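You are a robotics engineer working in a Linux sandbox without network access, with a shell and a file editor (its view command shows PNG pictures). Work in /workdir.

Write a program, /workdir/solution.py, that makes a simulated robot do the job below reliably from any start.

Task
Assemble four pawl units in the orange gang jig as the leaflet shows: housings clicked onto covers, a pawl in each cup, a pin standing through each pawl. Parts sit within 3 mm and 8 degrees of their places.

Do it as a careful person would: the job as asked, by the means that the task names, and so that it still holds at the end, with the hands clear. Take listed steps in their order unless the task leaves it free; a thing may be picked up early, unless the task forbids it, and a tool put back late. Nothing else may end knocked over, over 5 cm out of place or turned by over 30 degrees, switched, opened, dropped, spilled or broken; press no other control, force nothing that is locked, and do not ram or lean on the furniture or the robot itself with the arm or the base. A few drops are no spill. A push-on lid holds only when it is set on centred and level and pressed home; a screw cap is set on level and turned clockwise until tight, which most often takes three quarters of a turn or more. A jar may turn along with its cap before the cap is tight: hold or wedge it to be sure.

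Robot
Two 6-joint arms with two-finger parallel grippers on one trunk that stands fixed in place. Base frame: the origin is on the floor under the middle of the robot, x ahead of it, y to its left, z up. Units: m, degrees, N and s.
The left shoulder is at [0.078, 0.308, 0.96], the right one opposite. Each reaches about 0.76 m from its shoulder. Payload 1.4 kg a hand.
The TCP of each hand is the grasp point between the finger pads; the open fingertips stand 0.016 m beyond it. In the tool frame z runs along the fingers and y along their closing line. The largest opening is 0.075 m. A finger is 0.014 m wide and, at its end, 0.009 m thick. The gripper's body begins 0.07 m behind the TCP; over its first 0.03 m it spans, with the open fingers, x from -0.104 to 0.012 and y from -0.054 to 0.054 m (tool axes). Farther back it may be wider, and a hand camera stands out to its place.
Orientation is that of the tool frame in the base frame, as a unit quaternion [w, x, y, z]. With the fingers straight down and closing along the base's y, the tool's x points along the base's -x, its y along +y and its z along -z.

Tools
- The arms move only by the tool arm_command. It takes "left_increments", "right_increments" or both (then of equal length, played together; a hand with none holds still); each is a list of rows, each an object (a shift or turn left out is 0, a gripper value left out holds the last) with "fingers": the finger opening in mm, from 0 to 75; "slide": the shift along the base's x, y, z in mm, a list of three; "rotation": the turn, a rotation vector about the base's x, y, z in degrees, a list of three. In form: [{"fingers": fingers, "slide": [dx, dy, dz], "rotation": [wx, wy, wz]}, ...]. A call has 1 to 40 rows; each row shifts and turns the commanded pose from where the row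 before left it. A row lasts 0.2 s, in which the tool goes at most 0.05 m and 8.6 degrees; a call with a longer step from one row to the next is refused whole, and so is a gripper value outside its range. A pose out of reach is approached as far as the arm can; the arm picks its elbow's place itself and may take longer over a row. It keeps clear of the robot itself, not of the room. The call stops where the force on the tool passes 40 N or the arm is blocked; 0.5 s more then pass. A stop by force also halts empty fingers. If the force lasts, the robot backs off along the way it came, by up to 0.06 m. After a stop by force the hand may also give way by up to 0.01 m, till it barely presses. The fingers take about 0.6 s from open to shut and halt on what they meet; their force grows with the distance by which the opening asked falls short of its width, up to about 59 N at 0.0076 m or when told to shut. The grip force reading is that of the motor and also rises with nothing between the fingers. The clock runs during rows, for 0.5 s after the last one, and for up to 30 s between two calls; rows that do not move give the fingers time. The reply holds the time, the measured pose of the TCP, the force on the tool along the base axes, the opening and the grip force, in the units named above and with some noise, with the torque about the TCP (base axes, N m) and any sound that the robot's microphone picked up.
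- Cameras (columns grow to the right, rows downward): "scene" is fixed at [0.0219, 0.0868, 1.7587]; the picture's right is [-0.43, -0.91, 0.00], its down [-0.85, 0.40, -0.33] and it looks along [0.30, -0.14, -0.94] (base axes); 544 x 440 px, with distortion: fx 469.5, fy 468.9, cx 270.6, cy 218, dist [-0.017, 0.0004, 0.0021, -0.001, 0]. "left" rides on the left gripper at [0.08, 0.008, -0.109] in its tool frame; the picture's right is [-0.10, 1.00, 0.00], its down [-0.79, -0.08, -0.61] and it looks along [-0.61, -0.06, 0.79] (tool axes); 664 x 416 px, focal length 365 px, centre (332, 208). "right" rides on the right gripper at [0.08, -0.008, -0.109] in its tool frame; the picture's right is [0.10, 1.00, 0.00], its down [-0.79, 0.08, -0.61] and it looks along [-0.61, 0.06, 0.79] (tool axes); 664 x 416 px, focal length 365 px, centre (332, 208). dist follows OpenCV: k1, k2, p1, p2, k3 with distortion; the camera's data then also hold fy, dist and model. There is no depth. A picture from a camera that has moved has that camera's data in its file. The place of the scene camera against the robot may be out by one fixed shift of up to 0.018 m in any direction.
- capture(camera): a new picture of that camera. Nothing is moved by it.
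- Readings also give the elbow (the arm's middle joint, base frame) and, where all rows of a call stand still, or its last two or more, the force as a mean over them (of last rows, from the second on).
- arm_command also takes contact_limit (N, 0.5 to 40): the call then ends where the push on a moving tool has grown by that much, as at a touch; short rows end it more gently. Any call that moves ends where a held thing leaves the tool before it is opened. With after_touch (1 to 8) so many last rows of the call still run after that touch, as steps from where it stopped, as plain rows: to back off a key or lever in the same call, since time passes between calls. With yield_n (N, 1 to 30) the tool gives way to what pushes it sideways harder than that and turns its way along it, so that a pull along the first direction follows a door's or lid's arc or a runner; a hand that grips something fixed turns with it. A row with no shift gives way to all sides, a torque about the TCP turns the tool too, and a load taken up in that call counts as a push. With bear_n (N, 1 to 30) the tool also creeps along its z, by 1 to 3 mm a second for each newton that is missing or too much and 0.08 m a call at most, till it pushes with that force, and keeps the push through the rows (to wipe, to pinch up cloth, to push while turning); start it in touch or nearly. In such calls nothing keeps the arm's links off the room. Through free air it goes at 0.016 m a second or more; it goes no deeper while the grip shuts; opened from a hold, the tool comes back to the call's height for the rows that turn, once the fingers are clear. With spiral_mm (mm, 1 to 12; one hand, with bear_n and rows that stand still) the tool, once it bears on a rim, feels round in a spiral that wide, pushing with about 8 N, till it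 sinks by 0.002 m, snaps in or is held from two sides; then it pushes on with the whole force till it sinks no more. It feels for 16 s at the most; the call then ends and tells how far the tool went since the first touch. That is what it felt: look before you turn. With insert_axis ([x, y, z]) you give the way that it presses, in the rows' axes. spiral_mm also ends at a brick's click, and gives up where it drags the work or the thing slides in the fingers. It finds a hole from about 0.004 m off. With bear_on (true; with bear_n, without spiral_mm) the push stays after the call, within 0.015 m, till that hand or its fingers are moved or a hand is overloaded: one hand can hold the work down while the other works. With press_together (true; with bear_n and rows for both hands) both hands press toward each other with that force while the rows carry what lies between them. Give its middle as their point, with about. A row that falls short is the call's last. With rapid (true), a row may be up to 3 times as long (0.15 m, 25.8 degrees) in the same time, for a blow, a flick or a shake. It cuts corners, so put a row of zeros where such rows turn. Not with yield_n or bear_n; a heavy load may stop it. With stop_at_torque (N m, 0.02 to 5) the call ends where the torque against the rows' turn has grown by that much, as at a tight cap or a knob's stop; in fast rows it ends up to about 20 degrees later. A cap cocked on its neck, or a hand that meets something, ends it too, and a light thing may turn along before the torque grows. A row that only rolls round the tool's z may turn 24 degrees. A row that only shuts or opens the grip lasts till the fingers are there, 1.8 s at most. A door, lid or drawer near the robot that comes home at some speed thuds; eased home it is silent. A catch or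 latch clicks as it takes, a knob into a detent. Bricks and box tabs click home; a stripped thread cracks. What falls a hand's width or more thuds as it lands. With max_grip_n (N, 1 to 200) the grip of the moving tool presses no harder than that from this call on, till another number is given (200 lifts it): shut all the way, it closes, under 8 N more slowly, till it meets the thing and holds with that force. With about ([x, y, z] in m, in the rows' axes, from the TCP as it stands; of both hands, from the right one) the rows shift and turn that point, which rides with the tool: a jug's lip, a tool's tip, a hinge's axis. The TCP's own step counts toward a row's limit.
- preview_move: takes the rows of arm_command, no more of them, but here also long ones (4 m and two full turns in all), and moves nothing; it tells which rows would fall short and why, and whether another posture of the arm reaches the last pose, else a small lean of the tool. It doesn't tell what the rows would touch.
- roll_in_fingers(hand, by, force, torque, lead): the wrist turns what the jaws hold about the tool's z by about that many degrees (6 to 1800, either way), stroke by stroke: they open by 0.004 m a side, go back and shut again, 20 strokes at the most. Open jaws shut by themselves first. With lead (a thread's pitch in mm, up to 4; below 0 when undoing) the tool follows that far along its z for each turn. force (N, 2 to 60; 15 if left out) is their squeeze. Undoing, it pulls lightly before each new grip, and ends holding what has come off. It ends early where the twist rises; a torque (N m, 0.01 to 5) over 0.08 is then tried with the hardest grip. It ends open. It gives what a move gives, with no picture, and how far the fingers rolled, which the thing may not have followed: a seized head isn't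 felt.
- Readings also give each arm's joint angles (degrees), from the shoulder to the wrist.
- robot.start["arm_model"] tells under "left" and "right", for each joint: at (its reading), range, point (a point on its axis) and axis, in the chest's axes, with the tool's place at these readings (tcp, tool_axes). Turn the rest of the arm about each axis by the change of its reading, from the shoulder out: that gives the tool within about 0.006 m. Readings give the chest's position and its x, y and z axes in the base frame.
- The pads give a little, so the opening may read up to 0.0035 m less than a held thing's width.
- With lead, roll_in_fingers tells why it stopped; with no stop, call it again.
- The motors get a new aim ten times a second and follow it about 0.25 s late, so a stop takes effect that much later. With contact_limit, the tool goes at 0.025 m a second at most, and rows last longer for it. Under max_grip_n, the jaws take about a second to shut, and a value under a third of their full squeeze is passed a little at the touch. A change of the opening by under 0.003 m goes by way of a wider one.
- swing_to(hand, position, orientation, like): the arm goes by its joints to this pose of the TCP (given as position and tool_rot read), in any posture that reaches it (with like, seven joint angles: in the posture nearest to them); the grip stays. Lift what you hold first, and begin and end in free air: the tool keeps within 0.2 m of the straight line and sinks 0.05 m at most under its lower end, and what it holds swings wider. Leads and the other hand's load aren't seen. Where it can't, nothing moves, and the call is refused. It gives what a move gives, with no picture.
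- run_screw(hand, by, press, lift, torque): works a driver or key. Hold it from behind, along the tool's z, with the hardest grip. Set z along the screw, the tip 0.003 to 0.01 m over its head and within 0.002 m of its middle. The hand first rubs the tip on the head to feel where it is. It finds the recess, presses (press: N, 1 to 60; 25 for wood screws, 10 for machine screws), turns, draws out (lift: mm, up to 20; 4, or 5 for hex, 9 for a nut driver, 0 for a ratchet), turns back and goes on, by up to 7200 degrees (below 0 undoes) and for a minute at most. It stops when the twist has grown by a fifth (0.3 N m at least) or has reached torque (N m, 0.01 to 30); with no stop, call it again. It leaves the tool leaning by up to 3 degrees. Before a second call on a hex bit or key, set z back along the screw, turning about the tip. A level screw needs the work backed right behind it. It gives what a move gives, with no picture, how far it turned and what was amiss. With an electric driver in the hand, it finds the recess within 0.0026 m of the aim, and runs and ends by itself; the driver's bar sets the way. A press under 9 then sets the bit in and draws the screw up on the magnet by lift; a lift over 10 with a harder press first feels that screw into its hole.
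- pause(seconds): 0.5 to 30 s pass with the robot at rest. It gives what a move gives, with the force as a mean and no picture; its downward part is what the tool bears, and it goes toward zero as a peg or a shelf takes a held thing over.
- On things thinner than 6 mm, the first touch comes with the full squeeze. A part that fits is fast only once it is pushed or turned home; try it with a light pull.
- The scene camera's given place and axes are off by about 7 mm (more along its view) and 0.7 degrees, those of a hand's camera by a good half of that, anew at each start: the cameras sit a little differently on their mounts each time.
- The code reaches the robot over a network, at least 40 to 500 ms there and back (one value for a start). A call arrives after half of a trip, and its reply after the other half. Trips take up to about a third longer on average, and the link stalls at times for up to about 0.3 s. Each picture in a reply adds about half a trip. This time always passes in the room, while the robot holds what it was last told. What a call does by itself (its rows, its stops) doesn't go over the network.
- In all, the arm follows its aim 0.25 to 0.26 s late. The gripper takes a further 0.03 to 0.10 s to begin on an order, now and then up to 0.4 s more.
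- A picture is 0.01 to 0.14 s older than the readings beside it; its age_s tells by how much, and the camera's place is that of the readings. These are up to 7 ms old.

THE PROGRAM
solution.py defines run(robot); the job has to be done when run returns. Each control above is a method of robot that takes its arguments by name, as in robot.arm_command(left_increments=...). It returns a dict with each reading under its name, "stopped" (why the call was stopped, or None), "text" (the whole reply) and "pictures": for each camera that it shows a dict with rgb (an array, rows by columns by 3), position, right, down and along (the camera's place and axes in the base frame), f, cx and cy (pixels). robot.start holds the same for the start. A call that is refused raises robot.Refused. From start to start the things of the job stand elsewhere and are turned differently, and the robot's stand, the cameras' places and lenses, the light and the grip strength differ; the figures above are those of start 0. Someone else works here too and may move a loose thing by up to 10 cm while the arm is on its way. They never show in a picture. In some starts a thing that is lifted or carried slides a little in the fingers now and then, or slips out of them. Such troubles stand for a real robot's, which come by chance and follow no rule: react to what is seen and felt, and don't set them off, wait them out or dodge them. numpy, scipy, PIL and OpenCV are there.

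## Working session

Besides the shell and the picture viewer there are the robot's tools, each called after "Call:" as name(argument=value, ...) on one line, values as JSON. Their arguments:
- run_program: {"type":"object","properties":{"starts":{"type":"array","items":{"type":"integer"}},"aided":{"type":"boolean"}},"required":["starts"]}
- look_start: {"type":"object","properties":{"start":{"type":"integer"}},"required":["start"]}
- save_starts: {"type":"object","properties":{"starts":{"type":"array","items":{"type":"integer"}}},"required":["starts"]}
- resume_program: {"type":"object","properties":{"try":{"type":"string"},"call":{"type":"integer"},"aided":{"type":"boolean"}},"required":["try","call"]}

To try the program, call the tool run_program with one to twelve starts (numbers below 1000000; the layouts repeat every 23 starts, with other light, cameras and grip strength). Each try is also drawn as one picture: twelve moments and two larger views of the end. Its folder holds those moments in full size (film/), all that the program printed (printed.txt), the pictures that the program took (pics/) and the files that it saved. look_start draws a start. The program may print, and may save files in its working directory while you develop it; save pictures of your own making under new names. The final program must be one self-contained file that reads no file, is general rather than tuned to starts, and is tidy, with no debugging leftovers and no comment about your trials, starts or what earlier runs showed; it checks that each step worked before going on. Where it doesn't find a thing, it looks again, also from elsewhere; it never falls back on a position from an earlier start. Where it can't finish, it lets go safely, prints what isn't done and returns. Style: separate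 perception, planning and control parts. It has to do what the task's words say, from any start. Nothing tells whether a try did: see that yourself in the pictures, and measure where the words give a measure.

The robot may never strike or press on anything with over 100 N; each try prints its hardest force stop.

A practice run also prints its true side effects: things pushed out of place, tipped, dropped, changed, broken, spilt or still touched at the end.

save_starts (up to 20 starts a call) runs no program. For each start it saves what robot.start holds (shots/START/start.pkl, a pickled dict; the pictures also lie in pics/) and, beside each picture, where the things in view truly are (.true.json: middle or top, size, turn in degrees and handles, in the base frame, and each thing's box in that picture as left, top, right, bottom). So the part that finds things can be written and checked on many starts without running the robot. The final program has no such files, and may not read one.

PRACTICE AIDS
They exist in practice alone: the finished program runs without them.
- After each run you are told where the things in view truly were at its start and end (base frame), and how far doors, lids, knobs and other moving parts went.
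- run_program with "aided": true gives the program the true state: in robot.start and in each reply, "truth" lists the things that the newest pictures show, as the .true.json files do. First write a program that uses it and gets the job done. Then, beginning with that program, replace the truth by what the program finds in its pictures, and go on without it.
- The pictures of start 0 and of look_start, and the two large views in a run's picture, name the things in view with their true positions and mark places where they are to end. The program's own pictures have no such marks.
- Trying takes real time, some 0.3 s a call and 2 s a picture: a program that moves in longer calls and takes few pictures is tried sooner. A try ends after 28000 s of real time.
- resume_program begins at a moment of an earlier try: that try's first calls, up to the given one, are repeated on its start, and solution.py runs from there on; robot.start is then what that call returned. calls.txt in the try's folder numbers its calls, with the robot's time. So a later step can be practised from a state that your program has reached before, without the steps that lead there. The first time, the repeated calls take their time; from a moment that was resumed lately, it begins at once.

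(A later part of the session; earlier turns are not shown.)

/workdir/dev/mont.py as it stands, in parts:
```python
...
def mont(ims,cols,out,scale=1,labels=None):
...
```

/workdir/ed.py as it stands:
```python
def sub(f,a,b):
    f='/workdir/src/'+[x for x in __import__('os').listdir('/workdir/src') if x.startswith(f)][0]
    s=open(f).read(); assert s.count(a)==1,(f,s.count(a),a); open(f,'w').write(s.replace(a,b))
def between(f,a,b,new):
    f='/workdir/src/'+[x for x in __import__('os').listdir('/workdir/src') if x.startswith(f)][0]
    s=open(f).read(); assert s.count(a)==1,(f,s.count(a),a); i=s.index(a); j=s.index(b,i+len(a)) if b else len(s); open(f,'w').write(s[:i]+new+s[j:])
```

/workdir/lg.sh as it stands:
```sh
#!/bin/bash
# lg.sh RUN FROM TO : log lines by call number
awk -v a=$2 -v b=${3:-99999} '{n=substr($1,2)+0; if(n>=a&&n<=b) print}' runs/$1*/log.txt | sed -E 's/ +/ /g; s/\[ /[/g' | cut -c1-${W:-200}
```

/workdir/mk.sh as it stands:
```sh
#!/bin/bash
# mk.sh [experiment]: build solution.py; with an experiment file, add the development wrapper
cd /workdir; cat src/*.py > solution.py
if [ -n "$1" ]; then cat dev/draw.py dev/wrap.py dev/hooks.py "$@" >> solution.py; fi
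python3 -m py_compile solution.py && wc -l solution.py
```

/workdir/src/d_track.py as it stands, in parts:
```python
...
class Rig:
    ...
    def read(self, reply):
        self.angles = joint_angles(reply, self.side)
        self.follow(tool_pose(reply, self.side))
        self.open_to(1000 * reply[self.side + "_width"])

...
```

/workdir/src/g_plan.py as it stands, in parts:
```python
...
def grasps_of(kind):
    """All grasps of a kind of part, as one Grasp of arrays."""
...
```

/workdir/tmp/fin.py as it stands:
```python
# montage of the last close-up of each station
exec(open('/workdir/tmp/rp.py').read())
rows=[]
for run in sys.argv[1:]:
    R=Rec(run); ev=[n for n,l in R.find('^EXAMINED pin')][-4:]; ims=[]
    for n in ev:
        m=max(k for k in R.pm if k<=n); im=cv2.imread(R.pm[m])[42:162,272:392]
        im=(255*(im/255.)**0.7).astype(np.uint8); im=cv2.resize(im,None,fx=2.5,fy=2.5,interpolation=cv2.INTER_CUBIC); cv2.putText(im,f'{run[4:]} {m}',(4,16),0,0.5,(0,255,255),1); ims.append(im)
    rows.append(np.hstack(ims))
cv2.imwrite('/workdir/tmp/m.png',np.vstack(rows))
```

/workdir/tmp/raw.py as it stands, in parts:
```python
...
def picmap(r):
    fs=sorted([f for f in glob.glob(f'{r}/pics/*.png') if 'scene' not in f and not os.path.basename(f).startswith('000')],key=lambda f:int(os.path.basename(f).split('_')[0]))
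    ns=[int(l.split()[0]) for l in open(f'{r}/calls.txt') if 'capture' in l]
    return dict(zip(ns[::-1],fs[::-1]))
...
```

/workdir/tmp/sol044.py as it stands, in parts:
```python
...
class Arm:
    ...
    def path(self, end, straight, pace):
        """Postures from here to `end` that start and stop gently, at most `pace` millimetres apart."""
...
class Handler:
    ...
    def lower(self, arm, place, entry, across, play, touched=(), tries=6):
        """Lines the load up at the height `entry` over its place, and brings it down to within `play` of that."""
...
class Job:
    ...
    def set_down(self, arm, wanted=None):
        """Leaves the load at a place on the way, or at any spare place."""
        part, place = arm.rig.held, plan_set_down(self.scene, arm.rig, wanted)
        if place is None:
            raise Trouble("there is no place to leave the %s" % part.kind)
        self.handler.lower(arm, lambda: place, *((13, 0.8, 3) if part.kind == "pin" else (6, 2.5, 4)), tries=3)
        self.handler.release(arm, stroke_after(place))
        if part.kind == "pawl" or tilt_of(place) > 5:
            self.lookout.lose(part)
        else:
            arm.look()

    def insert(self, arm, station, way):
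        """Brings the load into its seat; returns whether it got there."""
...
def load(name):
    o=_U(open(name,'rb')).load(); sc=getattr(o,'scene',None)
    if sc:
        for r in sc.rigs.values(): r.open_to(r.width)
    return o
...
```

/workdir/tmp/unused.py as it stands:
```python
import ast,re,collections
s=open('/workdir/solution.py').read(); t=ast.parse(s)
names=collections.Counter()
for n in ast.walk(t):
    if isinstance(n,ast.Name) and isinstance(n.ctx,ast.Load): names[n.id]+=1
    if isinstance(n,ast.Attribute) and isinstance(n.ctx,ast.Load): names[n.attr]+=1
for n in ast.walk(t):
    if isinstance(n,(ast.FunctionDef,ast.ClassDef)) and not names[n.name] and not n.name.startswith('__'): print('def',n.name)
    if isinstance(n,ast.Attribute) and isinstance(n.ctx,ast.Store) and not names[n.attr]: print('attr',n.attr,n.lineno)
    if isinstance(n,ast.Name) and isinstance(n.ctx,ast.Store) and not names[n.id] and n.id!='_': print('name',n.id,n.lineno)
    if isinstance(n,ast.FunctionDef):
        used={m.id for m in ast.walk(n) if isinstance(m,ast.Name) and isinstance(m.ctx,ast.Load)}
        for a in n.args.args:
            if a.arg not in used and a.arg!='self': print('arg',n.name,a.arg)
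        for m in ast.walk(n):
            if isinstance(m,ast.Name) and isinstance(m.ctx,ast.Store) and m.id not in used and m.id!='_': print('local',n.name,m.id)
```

```bash
cd /workdir; sed -n '1020,1097p' runs/044_start116/log.txt | grep "tip\|DOWN\|REST\|creep False" | cut -c1-110 | awk '!/tip/ || NR%2==0'; echo; sed -n '728,833p' runs/044_start114/log.txt | grep "tip\|DOWN\|REST\|creep False\|fingers\|GRIP\|EXAM" | cut -c1-130; echo;  W=120 ./lg.sh 043_start111 635 900 | grep "DOWN\|REST\|creep False\|EXAM\|TWIST"
```

```text
[1294 2657s] tip [0. 0.] 0.62 used [0. 0. 0.] foot [ 2.6 -0.2 38.2] sd [0.5 0.2 0.6]
[1307 2684s] tip [0. 0.] 0.78 used [0. 0. 0.] foot [ 2.5 -0.2 38.2] sd [0.5 0.2 0.6]
[1317 2704s] DOWN [-0.3 -0.9  0.5] yaw -0.2 tilt 1.6 inhand [ 2.5 -0.2 38.2] w 3.5
[1317 2704s] REST [-0.9 -0.3  5.4] -> [-0.9 -0.3  5.4]
[1322 2714s] tip [ 0.2 -0.5] 0.73 - [0. 0. 0.] foot [ 2.5 -0.2 38.2] sd [0.8 0.4 0.7]
[1328 2729s] creep False n 6 from [ 0.5 -0.3 11.1] to [ 0.7 -0.1 11. ]
[1329 2729s] tip [ 0.2 -0.5] 0.69 - [0. 0. 0.] foot [ 2.5 -0.2 38.2] sd [1.1 0.5 0.7]
[1329 2729s] DOWN [ 0.6  0.  11. ] yaw -0.2 tilt 0.5 inhand [ 2.5 -0.2 38.2] w 3.5
[1329 2729s] REST [-0.7  1.   5.3] -> [-0.7  1.   5.3]
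[1336 2746s] creep False n 6 from [ 0.5 -0.2 11. ] to [ 0.5  0.2 10.7]
[1337 2746s] DOWN [ 0.6  0.2 10.9] yaw -0.1 tilt 0.7 inhand [ 2.5 -0.2 38.2] w 3.5
[1337 2746s] REST [-0.7  1.1  5.4] -> [-0.7  1.1  5.4]
[1338 2746s] tip [ 0.2 -0.5] 0.71 - [0. 0. 0.] foot [ 2.5 -0.2 38.2] sd [1.6 0.7 0.9]
[1355 2785s] creep False n 15 from [-0.2 -0.1 11.1] to [-0.4 -0.1  3.7]
[1356 2785s] DOWN [-0.4 -0.6  3.9] yaw -0.1 tilt 1.2 inhand [ 2.5 -0.2 38.2] w 3.5
[1356 2785s] REST [-3.1  1.6 -1.1] -> [-3.7  1.7 -0.1]
[1374 2820s] tip [ 0.2 -0.2] 0.65 used [ 0.1  0.1 -0. ] foot [ 2.8 -0.1 37.7] sd [0.6 0.3 0.8]
[1383 2841s] tip [ 0.5 -0.5] 0.67 used [ 0.1  0.1 -0. ] foot [ 3.   0.  37.7] sd [0.6 0.3 0.8]
[1400 2874s] DOWN [ 0.  -0.4  0.6] yaw 0.1 tilt 1.2 inhand [ 3.   0.  37.7] w 3.5
[1400 2874s] REST [ 0.2 -0.3  6. ] -> [ 0.2 -0.3  6. ]
[1404 2883s] tip [ 0.2 -0.2] 0.72 - [0. 0. 0.] foot [ 3.   0.  37.7] sd [0.9 0.4 0.8]
[1421 2916s] DOWN [ 0.1 -0.5 -0. ] yaw 0.1 tilt 0.8 inhand [ 3.   0.  37.8] w 3.5
[1421 2916s] REST [-1.2  0.4 -4.8] -> [-1.2  0.4 -4.8]

[804 1563s] GRIP pin [ 506.5 -305.1    6.7] yaw 1.3 tilt 0.7 right True w 5 tip [ 0.6 -0.2 19.5] roll 0 goal [268.3 -58.6  41.5] y
[805 1583s] fingers 12.9 12.5 jitter [-0.2 -0.6 -0.2]
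[817 1613s] fingers 0 3.8 jitter [ 0.6 -0.2  0.4]
[818 1613s] tip [-4.2 -0.8] 0.18 - [0. 0. 0.] foot [ 4.2  0.  36.6] sd [1.2 0.7 0.9]
[818 1613s] GRIPPED w 3.8 [-0.3 -0.  -0.5 -0.   0.3  0. ]
[820 1619s] tip [0.  0.5] 0.48 - [0. 0. 0.] foot [ 3.5 -0.  37.1] sd [0.8 0.7 0.4]
[823 1629s] tip [-0.2  0.8] 0.89 used [-0.3 -0.1 -0. ] foot [ 3.2 -0.1 37.1] sd [0.4 0.2 0.4]
[825 1635s] tip [0. 0.] 1.11 used [0. 0. 0.] foot [ 3.2 -0.1 37.1] sd [0.4 0.2 0.4]
[831 1647s] tip [0.2 0. ] 1.28 used [ 0.  0. -0.] foot [ 3.2 -0.1 37.1] sd [0.4 0.2 0.4]
[841 1667s] tip [0. 0.] 1.49 used [0. 0. 0.] foot [ 3.2 -0.1 37.1] sd [0.4 0.1 0.4]
[845 1675s] tip [0.2 0. ] 1.47 used [ 0.  0. -0.] foot [ 3.2 -0.  37.1] sd [0.4 0.1 0.4]
[872 1722s] tip [0. 0.] 1.37 - [0. 0. 0.] foot [ 3.2 -0.  37.1] sd [0.8 0.3 0.5]
[872 1722s] DOWN [0.9 0.5 0.3] yaw -0.1 tilt 1.2 inhand [ 3.2 -0.  37.1] w 3.8
[872 1722s] REST [0.7 0.3 5. ] -> [0.7 0.3 5. ]
[880 1738s] tip [0.  0.2] 1.09 - [0. 0. 0.] foot [ 3.2 -0.  37.1] sd [0.8 0.3 0.5]
[901 1776s] tip [0.  0.2] 1.02 - [0. 0. 0.] foot [ 3.2 -0.  37.1] sd [1.  0.4 0.6]
[901 1776s] DOWN [-0.   0.2  0.2] yaw -0.4 tilt 3.2 inhand [ 3.2 -0.  37.1] w 3.8
[901 1776s] REST [ 0.1 -0.4 -5.2] -> [ 0.1 -0.4 -5.2]
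[902 1781s] fingers 12.9 12.7 jitter [0.2 0.2 0.2]
[906 1795s] fingers 75 74.6 jitter [ 0.1 -0.   0.1]
[910 1808s] EXAMINED pin [0.3 0.6 5.5] yaw -0.2 tilt 1.8 [ 0.86 48.79] at [268. -59.] hyaw False shank True
[910 1808s] EXAMINED pawl [ 0.   0.5 -0.5] yaw 1.1 tilt 0.9 [  0.92 306.34] at [268. -59.] hyaw 2.7 shank False
[910 1808s] GRIP pin [268.3 -58.   47.1] yaw 2.3 tilt 1.8 right True w 5 tip [-0.3  0.5 19.5] roll 0 goal [268.  -58.6  41.6] yaw 
[911 1821s] fingers 12.9 13.0 jitter [0.2 0.1 0.1]
[930 1868s] fingers 0 0.0 jitter [-0.1 -0.3 -0. ]
[931 1871s] fingers 12.9 12.9 jitter [ 0.5 -0.3  0. ]
[940 1892s] fingers 0 0.0 jitter [ 0.1 -0.1 -0.1]
[941 1895s] fingers 12.9 13.0 jitter [0.1 0.1 0. ]
[952 1922s] fingers 0 0.0 jitter [0.4 0.5 0.6]
[953 1924s] fingers 12.9 13.0 jitter [0.5 0.6 0.5]
[953 1924s] TROUBLE the fingers did not get hold of a pin
[954 1927s] fingers 19.0 19.1 jitter [0.3 0.6 0.4]
[957 1940s] fingers 75 75.0 jitter [-0.3 -0.2  0.4]
[964 1966s] EXAMINED pin [ 0.1  0.6 -0.4] yaw 0.1 tilt 2.1 [ 0.84 60.24] at [268. -59.] hyaw False shank True

[676 1137s] DOWN [-4. 1. -0.4] yaw -0.5 tilt 1.5 inhand [-0.2 -1.5 38.3] w 3.5
[676 1137s] REST [2.6 3.2 4.3] -> [2.6 3.2 4.3]
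[719 1181s] DOWN [0. 1. -0.2] yaw 0.1 tilt 1.5 inhand [-0. -1.7 38.3] w 3.5
[719 1181s] REST [0.7 -0.4 5. ] -> [0.7 -0.4 5. ]
[744 1206s] creep False n 18 from [0.4 0. 11.2] to [1.1 0.9 3.6]
[745 1206s] DOWN [-2.3 1.1 4.2] yaw 0.0 tilt 2.2 inhand [-0. -1.7 38.3] w 3.5
[745 1206s] REST [1.7 3.3 -1. ] -> [2. 3.3 -0.1]
[786 1249s] DOWN [-0.6 0.6 0.8] yaw -0.3 tilt 1.4 inhand [0.1 -1.9 38. ] w 3.5
[786 1249s] REST [1.7 0.5 6.6] -> [1.7 0.5 6.6]
[827 1286s] DOWN [0.2 -0.5 -0.7] yaw -0.9 tilt 2.0 inhand [0.1 -1.9 38. ] w 3.5
[827 1286s] REST [0.8 1.5 -5.2] -> [0.8 1.5 -5.2]
[835 1309s] EXAMINED pin [0.4 0.2 -0.2] yaw 0.1 tilt 1.8 [0.79 57.47] at [418. 36.] hyaw False shank True
[835 1309s] EXAMINED pawl [0.6 -0.2 -0.5] yaw -45.1 tilt 1.0 [0.88 298.83] at [418. 36.] hyaw -1.4 shank False
[835 1309s] TWIST 0
[835 1309s] TWISTING 25.0 right tip [0. 0. 6.8] lean 1
[861 1373s] EXAMINED pawl [-0.2 0.6 -0.6] yaw 5.7 tilt 0.9 [0.87 283.64] at [417. 36.] hyaw -1.3 shank False
[861 1373s] TWIST 0
[861 1373s] TWISTING -5.7 right tip [0. 0. 6.8] lean 1
[892 1442s] EXAMINED pawl [-0.3 0.3 -0.6] yaw -24.1 tilt 0.6 [0.89 282.14] at [418. 37.] hyaw -2.3 shank False
[892 1442s] TWIST 0
[892 1442s] TWISTING 24.1 left tip [0. 0. 6.8] lean 0
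```

```bash
cd /workdir; grep " look " runs/044_start116/log.txt | awk -F'[][ ]' '$2>=1285 && $2<1425 {printf "%s ", $2}'; echo; grep " look " runs/044_start114/log.txt | awk -F'[][ ]' '$2>=815 && $2<965 {printf "%s ", $2}'
```

```text
1285 1287 1289 1292 1294 1297 1307 1317 1322 1329 1330 1337 1338 1340 1356 1374 1376 1383 1400 1404 1421 1424 
816 818 820 823 825 831 841 845 872 880 901 904 907 910 913 915 917 929 933 935 939 943 945 951 958 961 964 
```

```bash
cd /workdir; cat > tmp/e202.py <<'EOF'
from ed import *
sub('k_', '''        self.handler.lower(arm, lambda: place, *((13, 0.8, 3) if part.kind == "pin" else (6, 2.5, 4)), tries=3)
''', '''        entry, across, play, tries = (13, 0.8, 3, 9) if part.kind == "pin" else (6, 2.5, 4, 3)
        self.handler.lower(arm, lambda: place, entry, across, play, tries=tries)
''')
EOF
PYTHONPATH=. python3 tmp/e202.py; ./mk.sh; awk 'length>120' src/*.py; python3 tmp/unused.py; free -m; dmesg 2>/dev/null | tail -3; export OMP_NUM_THREADS=1 OPENBLAS_NUM_THREADS=1; for s in 113 114 120 121 122 126; do echo $s $(grep -c "heard: snap" runs/044_start$s/log.txt); done; python3 tmp/fin.py 044_start113 044_start114 044_start120 044_start121 044_start122 044_start126; python3 -c "
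import cv2; a=cv2.imread('tmp/m.png'); cv2.imwrite('tmp/m.png',cv2.resize(a,None,fx=0.6,fy=0.6,interpolation=cv2.INTER_AREA))"; cat > tmp/tg.py <<'EOF'
exec(open('/workdir/tmp/rp.py').read())
g=grasps_of('pin'); print(len(g.cost), sorted(set(g.cost.round(2))))
EOF
python3 tmp/tg.py; cp -r src src_bak11
```

```text
2906 solution.py
               total        used        free      shared  buff/cache   available
Mem:            3987         415        2731          13        1114        3571
Swap:              0           0           0
113 4
114 4
120 4
121 4
122 4
126 4
144 [np.float64(0.11), np.float64(1.0), np.float64(2.78)]
```

View /workdir/tmp/m.png

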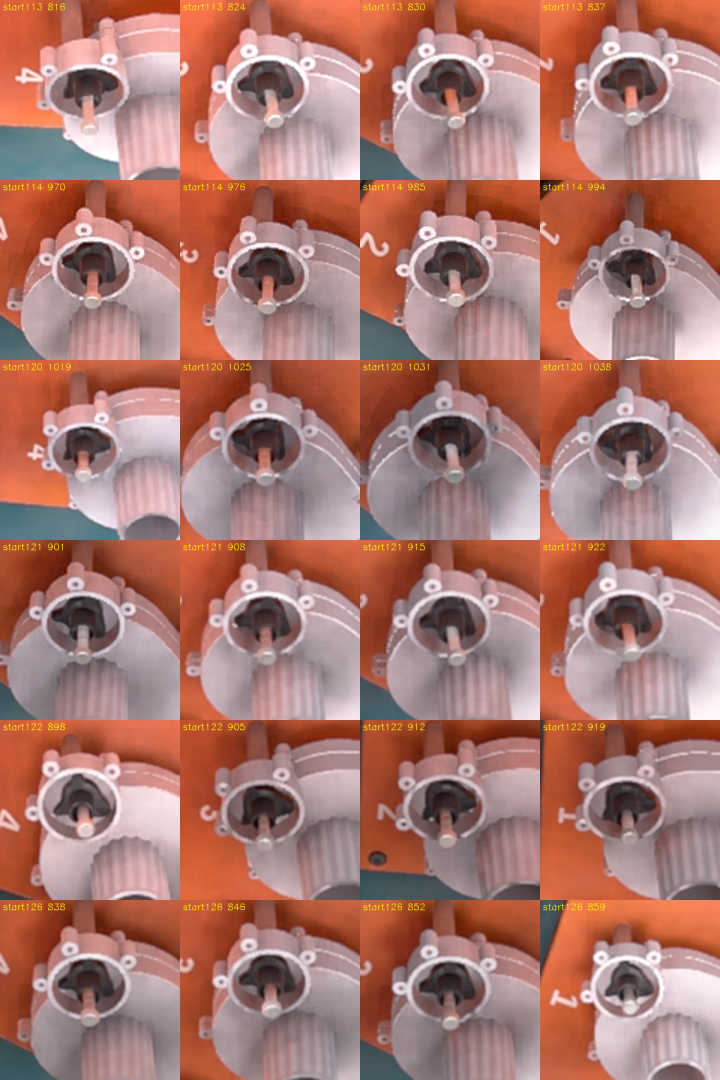

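Call:
run_program(starts=[123,124,127,135,139,148])

```text
start 123: the program ran to its end; ended at 1450 s after 854 calls; force stops 0; side effects: none; picture: runs/045_start123/film.png
truly, at the start (base frame, m): small cover middle [0.331, -0.263, 0.75], turned 93.0 degrees; hub pawl middle [0.545, 0.254, 0.761], turned -90.0 degrees; pivot pin middle [0.545, -0.184, 0.76], turned -90.0 degrees; small cover middle [0.314, -0.42, 0.75], turned 73.0 degrees; hub pawl middle [0.546, 0.21, 0.761], turned -50.0 degrees; pivot pin middle [0.545, -0.228, 0.76], turned -90.0 degrees; small cover middle [0.453, -0.183, 0.75], turned -126.0 degrees; hub pawl middle [0.533, 0.172, 0.753], turned -12.0 degrees; pivot pin middle [0.545, -0.272, 0.76], turned -90.0 degrees; small cover middle [0.424, -0.384, 0.75], turned -47.0 degrees; hub pawl middle [0.547, 0.125, 0.761], turned 30.0 degrees; pivot pin middle [0.545, -0.316, 0.76], turned -90.0 degrees; small housing middle [0.336, 0.137, 0.757], turned 120.0 degrees; small housing middle [0.413, 0.32, 0.757], turned -173.0 degrees; small housing middle [0.465, 0.134, 0.757], turned -177.0 degrees; small housing middle [0.708, 0.285, 0.757], turned 158.0 degrees
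truly, at the end (base frame, m): small cover middle [0.45, 0.02, 0.767], turned -1.0 degrees; hub pawl middle [0.313, -0.063, 0.791], turned -3.0 degrees; pivot pin middle [0.416, -0.062, 0.793], turned 136.0 degrees; small cover middle [0.346, 0.02, 0.767], turned 1.0 degrees; hub pawl middle [0.314, 0.037, 0.791], turned 1.0 degrees; pivot pin middle [0.311, -0.063, 0.793], turned -77.0 degrees; small cover middle [0.449, -0.08, 0.767], turned 0.0 degrees; hub pawl middle [0.418, -0.062, 0.791], turned 0.0 degrees; pivot pin middle [0.312, 0.036, 0.793], turned -104.0 degrees; small cover middle [0.345, -0.08, 0.767], turned 1.0 degrees; hub pawl middle [0.42, 0.037, 0.791], turned -4.0 degrees; pivot pin middle [0.417, 0.038, 0.793], turned -150.0 degrees; small housing middle [0.445, 0.02, 0.794], turned -1.0 degrees; small housing middle [0.34, 0.02, 0.794], turned 1.0 degrees; small housing middle [0.34, -0.08, 0.794], turned 1.0 degrees; small housing middle [0.444, -0.08, 0.794], turned 0.0 degrees

start 124: the program ran to its end; ended at 1580 s after 927 calls; force stops 0; side effects: none; picture: runs/045_start124/film.png
truly, at the start (base frame, m): small cover middle [0.468, -0.343, 0.75], turned -160.0 degrees; hub pawl middle [0.557, 0.297, 0.753], turned -92.0 degrees; pivot pin middle [0.545, -0.134, 0.76], turned -90.0 degrees; small cover middle [0.346, -0.225, 0.75], turned 29.0 degrees; hub pawl middle [0.546, 0.26, 0.761], turned -50.0 degrees; pivot pin middle [0.545, -0.178, 0.76], turned -90.0 degrees; small cover middle [0.552, 0.074, 0.75], turned 180.0 degrees; hub pawl middle [0.547, 0.218, 0.761], turned -10.0 degrees; small cover middle [0.707, -0.282, 0.75], turned -87.0 degrees; hub pawl middle [0.547, 0.163, 0.753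], turned 24.0 degrees; small housing middle [0.41, 0.358, 0.757], turned 75.0 degrees; small housing middle [0.561, 0.42, 0.757], turned 7.0 degrees; small housing middle [0.442, 0.21, 0.757], turned 2.0 degrees; small housing middle [0.33, 0.209, 0.757], turned -172.0 degrees
truly, at the end (base frame, m): small cover middle [0.345, -0.03, 0.767], turned 1.0 degrees; hub pawl middle [0.315, 0.087, 0.791], turned 2.0 degrees; pivot pin middle [0.312, -0.013, 0.793], turned -165.0 degrees; small cover middle [0.449, -0.03, 0.767], turned 1.0 degrees; hub pawl middle [0.418, 0.087, 0.791], turned 1.0 degrees; small cover middle [0.45, 0.07, 0.767], turned 1.0 degrees; hub pawl middle [0.314, -0.013, 0.791], turned 1.0 degrees; pivot pin middle [0.314, 0.087, 0.793], turned 10.0 degrees; small cover middle [0.346, 0.07, 0.767], turned 0.0 degrees; hub pawl middle [0.417, -0.013, 0.791], turned 1.0 degrees; pivot pin middle [0.416, 0.087, 0.793], turned 45.0 degrees; small housing middle [0.34, -0.03, 0.794], turned 1.0 degrees; small housing middle [0.444, -0.03, 0.794], turned 1.0 degrees; small housing middle [0.341, 0.07, 0.794], turned -1.0 degrees; small housing middle [0.444, 0.07, 0.794], turned 1.0 degrees
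Trouble: a housing is not where it was.

start 127: the program ran to its end; ended at 1504 s after 858 calls; force stops 0; side effects: none; picture: runs/045_start127/film.png
truly, at the start (base frame, m): small cover middle [0.363, -0.201, 0.75], turned -173.0 degrees; hub pawl middle [0.595, 0.254, 0.761], turned -90.0 degrees; pivot pin middle [0.595, -0.184, 0.76], turned -90.0 degrees; small cover middle [0.663, -0.314, 0.75], turned 24.0 degrees; hub pawl middle [0.596, 0.21, 0.761], turned -50.0 degrees; pivot pin middle [0.595, -0.228, 0.76], turned -90.0 degrees; small cover middle [0.462, -0.239, 0.75], turned -11.0 degrees; hub pawl middle [0.597, 0.168, 0.761], turned -10.0 degrees; pivot pin middle [0.595, -0.272, 0.76], turned -90.0 degrees; small cover middle [0.455, -0.392, 0.75], turned -174.0 degrees; hub pawl middle [0.597, 0.125, 0.761], turned 30.0 degrees; pivot pin middle [0.595, -0.316, 0.76], turned -90.0 degrees; small housing middle [0.332, 0.184, 0.757], turned -105.0 degrees; small housing middle [0.457, 0.145, 0.757], turned 163.0 degrees; small housing middle [0.562, 0.389, 0.757], turned -74.0 degrees; small housing middle [0.391, 0.355, 0.757], turned -82.0 degrees
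truly, at the end (base frame, m): small cover middle [0.5, -0.081, 0.767], turned -2.0 degrees; hub pawl middle [0.468, 0.038, 0.791], turned -1.0 degrees; pivot pin middle [0.363, 0.036, 0.793], turned -77.0 degrees; small cover middle [0.499, 0.02, 0.767], turned -1.0 degrees; hub pawl middle [0.364, -0.063, 0.791], turned 0.0 degrees; pivot pin middle [0.467, -0.063, 0.793], turned -122.0 degrees; small cover middle [0.396, -0.08, 0.767], turned 1.0 degrees; hub pawl middle [0.364, 0.037, 0.791], turned 1.0 degrees; pivot pin middle [0.362, -0.063, 0.793], turned -76.0 degrees; small cover middle [0.396, 0.02, 0.767], turned 1.0 degrees; hub pawl middle [0.469, -0.063, 0.791], turned -1.0 degrees; small housing middle [0.39, -0.08, 0.794], turned 0.0 degrees; small housing middle [0.391, 0.02, 0.794], turned 1.0 degrees; small housing middle [0.495, -0.08, 0.794], turned -1.0 degrees; small housing middle [0.494, 0.02, 0.794], turned -1.0 degrees
Trouble: a housing is not where it was.

start 135: the program ran to its end; ended at 2340 s after 1389 calls; force stops 0; side effects: none; picture: runs/045_start135/film.png
truly, at the start (base frame, m): small cover middle [0.444, -0.111, 0.75], turned 83.0 degrees; hub pawl middle [0.605, 0.297, 0.755], turned -101.0 degrees; small cover middle [0.369, -0.237, 0.75], turned 66.0 degrees; hub pawl middle [0.596, 0.26, 0.761], turned -50.0 degrees; small cover middle [0.474, -0.22, 0.75], turned -89.0 degrees; hub pawl middle [0.597, 0.218, 0.761], turned -10.0 degrees; small cover middle [0.502, -0.373, 0.75], turned 80.0 degrees; hub pawl middle [0.612, 0.17, 0.752], turned 77.0 degrees; small housing middle [0.364, 0.163, 0.757], turned 93.0 degrees; small housing middle [0.338, 0.402, 0.757], turned 80.0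 degrees; small housing middle [0.767, 0.279, 0.757], turned -166.0 degrees; small housing middle [0.469, 0.322, 0.757], turned 1.0 degrees
truly, at the end (base frame, m): small cover middle [0.395, 0.07, 0.767], turned 1.0 degrees; hub pawl middle [0.469, -0.014, 0.791], turned 0.0 degrees; small cover middle [0.395, -0.03, 0.767], turned 1.0 degrees; hub pawl middle [0.469, 0.087, 0.791], turned -1.0 degrees; pivot pin middle [0.466, -0.014, 0.793], turned -150.0 degrees; small cover middle [0.5, -0.03, 0.767], turned 1.0 degrees; hub pawl middle [0.364, -0.014, 0.791], turned 1.0 degrees; pivot pin middle [0.362, 0.086, 0.793], turned -136.0 degrees; small cover middle [0.5, 0.07, 0.767], turned 0.0 degrees; hub pawl middle [0.364, 0.086, 0.791], turned 1.0 degrees; small housing middle [0.39, 0.07, 0.794], turned 1.0 degrees; small housing middle [0.495, 0.07, 0.794], turned 0.0 degrees; small housing middle [0.494, -0.03, 0.794], turned 0.0 degrees; small housing middle [0.39, -0.03, 0.794], turned 1.0 degrees
Trouble: a pawl is not where it was.
Trouble: a pin does not sit well.
Trouble: the fingers did not get hold of a pin.
Trouble: a pin does not sit well.
Trouble: the fingers did not get hold of a pin.

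start 139: the program ran to its end; ended at 8708 s after 3205 calls; force stops 0; side effects: none; picture: runs/045_start139/film.png
truly, at the start (base frame, m): small cover middle [0.503, -0.093, 0.75], turned 12.0 degrees; hub pawl middle [0.606, 0.349, 0.755], turned -94.0 degrees; pivot pin middle [0.595, -0.084, 0.76], turned -90.0 degrees; small cover middle [0.372, -0.157, 0.75], turned 15.0 degrees; hub pawl middle [0.596, 0.31, 0.761], turned -50.0 degrees; pivot pin middle [0.595, -0.128, 0.76], turned -90.0 degrees; small cover middle [0.495, -0.205, 0.75], turned -21.0 degrees; hub pawl middle [0.597, 0.268, 0.761], turned -10.0 degrees; pivot pin middle [0.595, -0.172, 0.76], turned -90.0 degrees; small cover middle [0.662, -0.306, 0.75], turned 23.0 degrees; hub pawl middle [0.612, 0.216, 0.752], turned 57.0 degrees; pivot pin middle [0.595, -0.216, 0.76], turned -90.0 degrees; small housing middle [0.391, 0.248, 0.757], turned -99.0 degrees; small housing middle [0.377, 0.35, 0.757], turned 6.0 degrees; small housing middle [0.516, 0.301, 0.757], turned -3.0 degrees; small housing middle [0.466, 0.455, 0.757], turned 18.0 degrees
truly, at the end (base frame, m): small cover middle [0.396, 0.02, 0.767], turned 0.0 degrees; hub pawl middle [0.468, 0.037, 0.791], turned 0.0 degrees; small cover middle [0.5, 0.02, 0.767], turned 0.0 degrees; hub pawl middle [0.469, 0.137, 0.791], turned -1.0 degrees; small cover middle [0.396, 0.12, 0.767], turned -1.0 degrees; hub pawl middle [0.365, 0.137, 0.791], turned 0.0 degrees; small cover middle [0.5, 0.12, 0.767], turned -2.0 degrees; hub pawl middle [0.636, 0.224, 0.745], turned -159.0 degrees; pivot pin middle [0.595, -0.216, 0.76], turned -90.0 degrees; small housing middle [0.495, 0.12, 0.794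], turned -1.0 degrees; small housing middle [0.391, 0.12, 0.794], turned 0.0 degrees; small housing middle [0.391, 0.02, 0.794], turned 0.0 degrees; small housing middle [0.494, 0.02, 0.794], turned 0.0 degrees
Trouble: a pawl is not where it was.
Trouble: no pawl can be picked up.
Trouble: no pawl can be picked up.
Trouble: no pawl can be picked up.
Trouble: no pawl can be picked up.
Trouble: no pawl can be picked up.
Trouble: no pawl can be picked up.
Trouble: no pawl can be picked up.
Trouble: no pawl can be picked up.
Not done: station 3 lacks its pawl, pin.

start 148: the program ran to its end; ended at 1838 s after 926 calls; force stops 0; side effects: none; picture: runs/045_start148/film.png
truly, at the start (base frame, m): small cover middle [0.315, -0.131, 0.75], turned 172.0 degrees; hub pawl middle [0.557, 0.298, 0.753], turned -94.0 degrees; pivot pin middle [0.545, -0.134, 0.76], turned -90.0 degrees; small cover middle [0.357, -0.23, 0.75], turned -164.0 degrees; hub pawl middle [0.535, 0.264, 0.758], turned -59.0 degrees; pivot pin middle [0.545, -0.178, 0.76], turned -90.0 degrees; small cover middle [0.466, -0.212, 0.75], turned 105.0 degrees; hub pawl middle [0.535, 0.215, 0.753], turned -23.0 degrees; pivot pin middle [0.545, -0.222, 0.76], turned -90.0 degrees; small cover middle [0.547, -0.403, 0.75], turned 179.0 degrees; hub pawl middle [0.556, 0.16, 0.752], turned 40.0 degrees; pivot pin middle [0.545, -0.266, 0.76], turned -90.0 degrees; small housing middle [0.39, 0.204, 0.757], turned 10.0 degrees; small housing middle [0.336, 0.323, 0.757], turned 126.0 degrees; small housing middle [0.558, 0.036, 0.757], turned -86.0 degrees; small housing middle [0.456, 0.315, 0.757], turned 177.0 degrees
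truly, at the end (base frame, m): small cover middle [0.345, 0.07, 0.767], turned 0.0 degrees; hub pawl middle [0.419, 0.088, 0.791], turned -2.0 degrees; small cover middle [0.346, -0.03, 0.767], turned 3.0 degrees; hub pawl middle [0.418, -0.013, 0.791], turned 1.0 degrees; pivot pin middle [0.312, 0.087, 0.793], turned -45.0 degrees; small cover middle [0.449, -0.03, 0.767], turned 2.0 degrees; hub pawl middle [0.314, 0.087, 0.791], turned 0.0 degrees; pivot pin middle [0.416, -0.014, 0.793], turned -15.0 degrees; small cover middle [0.45, 0.07, 0.767], turned -2.0 degrees; pivot pin middle [0.418, 0.088, 0.793], turned 13.0 degrees; small housing middle [0.341, -0.03, 0.794], turned 3.0 degrees; small housing middle [0.444, -0.03, 0.794], turned 1.0 degrees; small housing middle [0.445, 0.07, 0.794], turned -2.0 degrees; small housing middle [0.34, 0.07, 0.794], turned 0.0 degrees
Trouble: a pawl is not where it was.
```

```bash
cd /workdir; cp solution.py tmp/final045.py; cat tmp/raw.py | head -30; ls runs/045_start139 ; head -5 runs/045_start139/calls.txt; grep -c "" runs/045_start139/calls.txt; ls -la --time-style=full-iso runs/045_start*/printed.txt; grep -n -i "snap\|thud" runs/045_start139/calls.txt | head; grep -n "fingers\": 0\|'fingers': 0" runs/045_start139/calls.txt | cut -c1-100 | head -30
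```

```text
import sys,glob,cv2,os,numpy as np; sys.path.insert(0,'/workdir/dev'); from mont import mont
def picmap(r):
    fs=sorted([f for f in glob.glob(f'{r}/pics/*.png') if 'scene' not in f and not os.path.basename(f).startswith('000')],key=lambda f:int(os.path.basename(f).split('_')[0]))
    ns=[int(l.split()[0]) for l in open(f'{r}/calls.txt') if 'capture' in l]
    return dict(zip(ns[::-1],fs[::-1]))
# raw.py RUN cols scale gamma x0 x1 y0 y1 n...
if __name__=='__main__':
  r=sorted(glob.glob(f'/workdir/runs/{sys.argv[1]}*'))[0]; g=float(sys.argv[4]); x0,x1,y0,y1=map(int,sys.argv[5:9]); ns=sys.argv[9:]
  ims=[]; pm=picmap(r)
  for n in ns:
    im=cv2.imread(pm[int(n)])[y0:y1,x0:x1]
    im=(255*(im/255)**g).astype(np.uint8); s=float(sys.argv[3]); ims.append(cv2.resize(im,None,fx=s,fy=s,interpolation=cv2.INTER_CUBIC))
  mont(ims,int(sys.argv[2]),'/workdir/tmp/m.png',1,ns)
calls.txt
film
film.png
pics
printed.txt
solution.py
1 1.0 s capture
2 8.8 s capture
3 19.3 s arm_command
4 22.3 s arm_command
5 22.6 s capture
3205
-rw-r--r-- 1 agent agent   0 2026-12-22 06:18:19.676853369 +0000 runs/045_start123/printed.txt
-rw-r--r-- 1 agent agent  40 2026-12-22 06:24:20.464253988 +0000 runs/045_start124/printed.txt
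-rw-r--r-- 1 agent agent  40 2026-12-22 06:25:07.808255619 +0000 runs/045_start127/printed.txt
-rw-r--r-- 1 agent agent 201 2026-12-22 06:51:45.772310692 +0000 runs/045_start135/printed.txt
-rw-r--r-- 1 agent agent 358 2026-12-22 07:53:32.484438442 +0000 runs/045_start139/printed.txt
-rw-r--r-- 1 agent agent  37 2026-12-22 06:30:42.592267157 +0000 runs/045_start148/printed.txt
```

View /workdir/runs/045_start139/film.png

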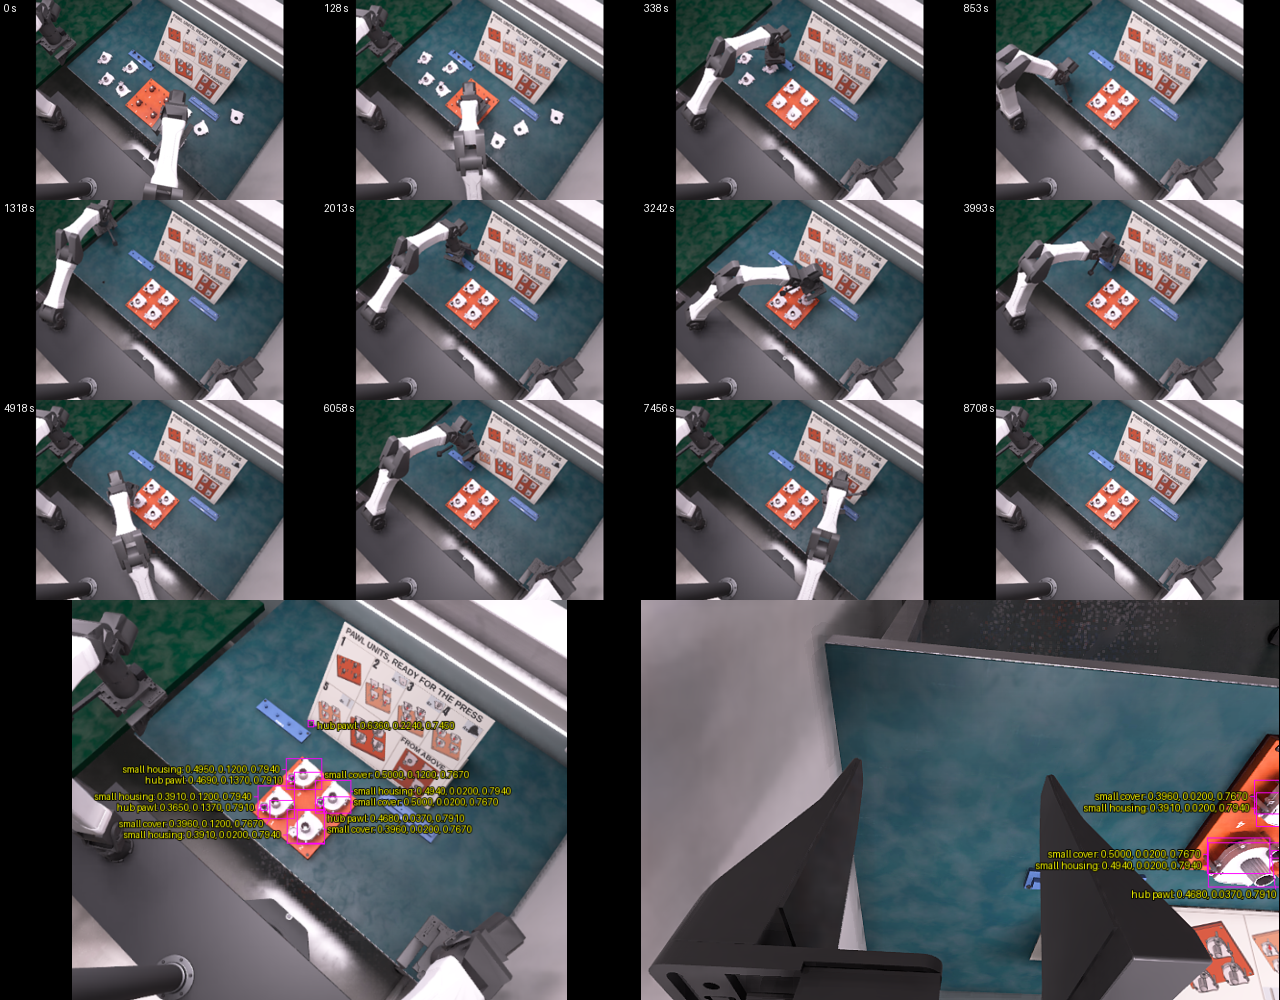

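```bash
cd /workdir; cat > tmp/t139.py <<'EOF'
import sys,json,numpy as np,cv2
sys.path.insert(0,'/workdir/tmp'); sys.path.insert(0,'/workdir/dev')
from raw import picmap; from mont import mont
r='/workdir/runs/045_start139'; pm=picmap(r); P=np.array([0.636,0.224,0.745]); out=[]
T={int(l.split()[0]):float(l.split()[1]) for l in open(r+'/calls.txt')}
print(len(pm),min(pm))
for n in sorted(pm):
    d=json.load(open(pm[n].replace('.png','.json'))); v=P-d['position']; c=np.array([v@d[k] for k in ('right','down','along')])
    u=c[:2]/c[2]*d['f']+(d['cx'],d['cy'])
    if 0<c[2]<0.28 and 60<u[0]<600 and 20<u[1]<260: out.append((n,u,c[2]))
print([(n,int(T[n])) for n,_,_ in out][:70])
sel=out[:24]
mont([cv2.resize(cv2.imread(pm[n])[:300,100:564],None,fx=0.68,fy=0.68) for n,u,z in sel],6,'/workdir/tmp/m.png',1,[str(n) for n,_,_ in sel])
EOF
python3 tmp/t139.py
```

```text
1110 1
[(231, 482), (234, 489), (237, 498), (241, 517), (244, 523), (246, 529), (249, 555), (251, 558), (253, 561), (257, 565), (259, 568), (261, 571), (295, 643), (297, 646), (299, 648), (308, 657), (317, 666), (321, 670), (323, 673), (325, 678), (364, 730), (369, 752), (371, 754), (373, 757), (380, 764), (387, 770), (391, 777), (396, 787), (398, 791), (400, 797), (404, 815), (406, 818), (408, 820), (424, 838), (452, 894), (454, 898), (457, 905), (460, 915), (462, 919), (465, 929), (476, 966), (478, 969), (481, 978), (483, 988), (485, 993), (489, 1009), (491, 1014), (497, 1036), (566, 1254), (568, 1260), (597, 1361), (599, 1365), (602, 1372), (622, 1431), (817, 1928), (819, 1933), (822, 1942), (827, 1970), (830, 1978), (832, 1983), (834, 1990), (836, 1995), (838, 2000), (841, 2013), (844, 2026), (847, 2035), (849, 2041), (851, 2046), (854, 2053), (861, 2078)]
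```

View /workdir/tmp/m.png

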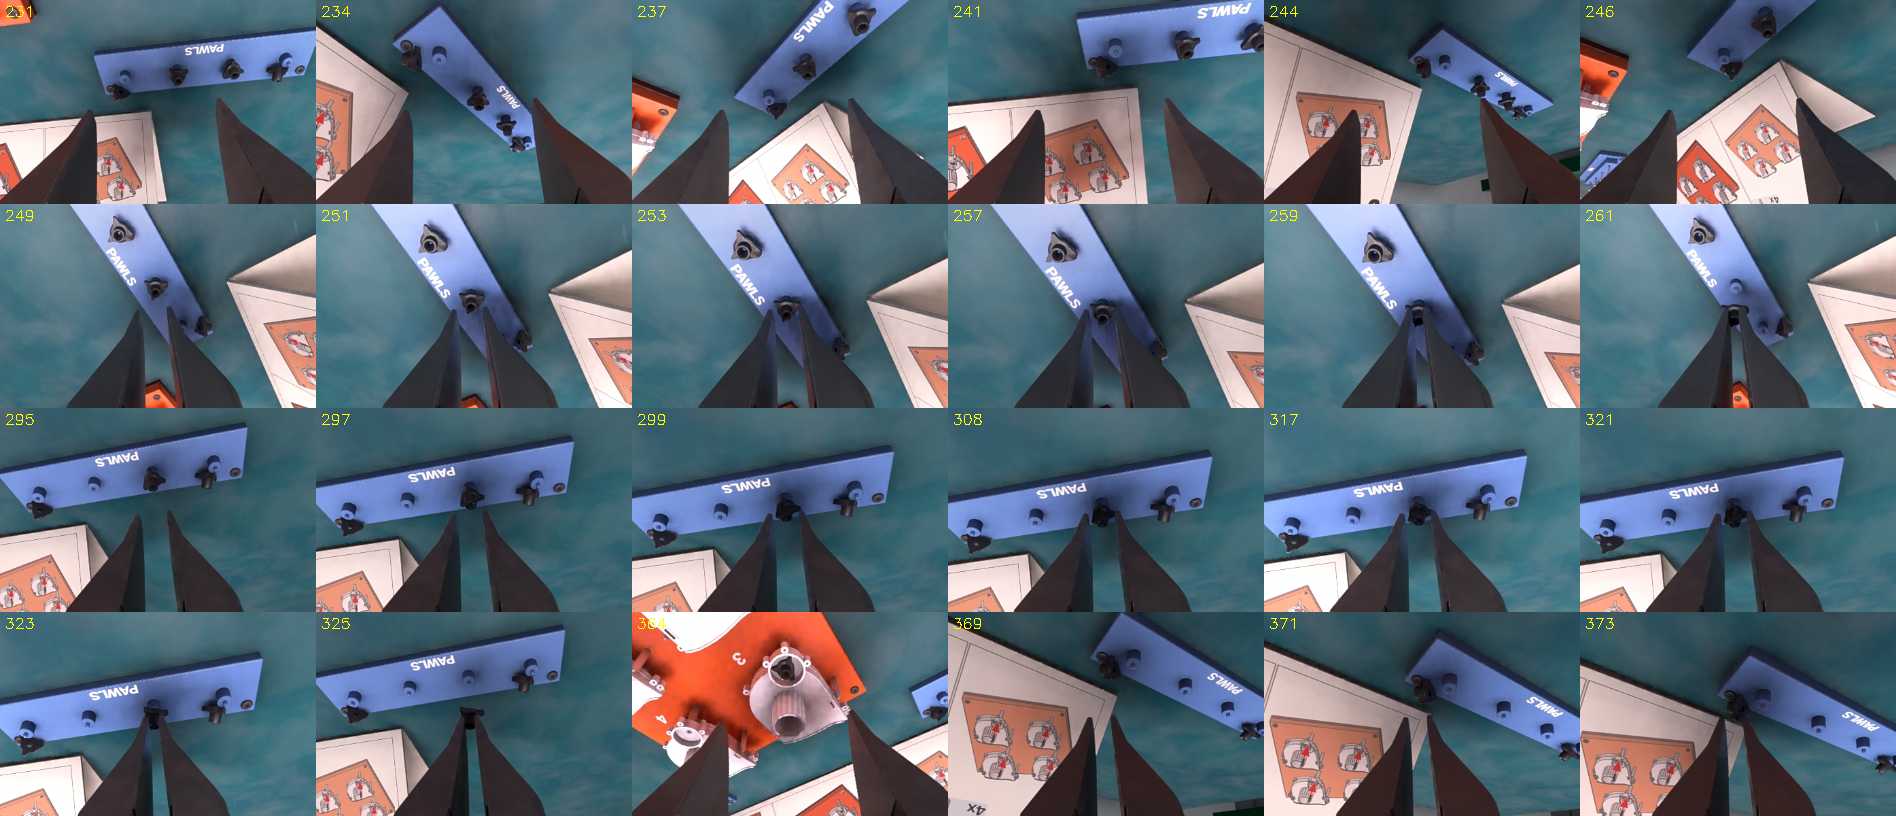

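```bash
cd /workdir; python3 tmp/raw.py 045_start139 6 1.3 0.7 215 455 40 240 380 387 391 396 398 400 404 406 408 424 452 454 457 460 462 465 476 478 481 483 485 489 491 497; sed -n '388,400p' runs/045_start139/calls.txt
```

```text
388 773.2 s arm_command
389 775.2 s arm_command
390 776.9 s arm_command
391 777.1 s capture
392 779.6 s arm_command
393 782.2 s arm_command
394 785.0 s arm_command
395 787.2 s arm_command
396 787.5 s capture
397 791.4 s arm_command
398 791.6 s capture
399 797.5 s arm_command
400 797.7 s capture
```

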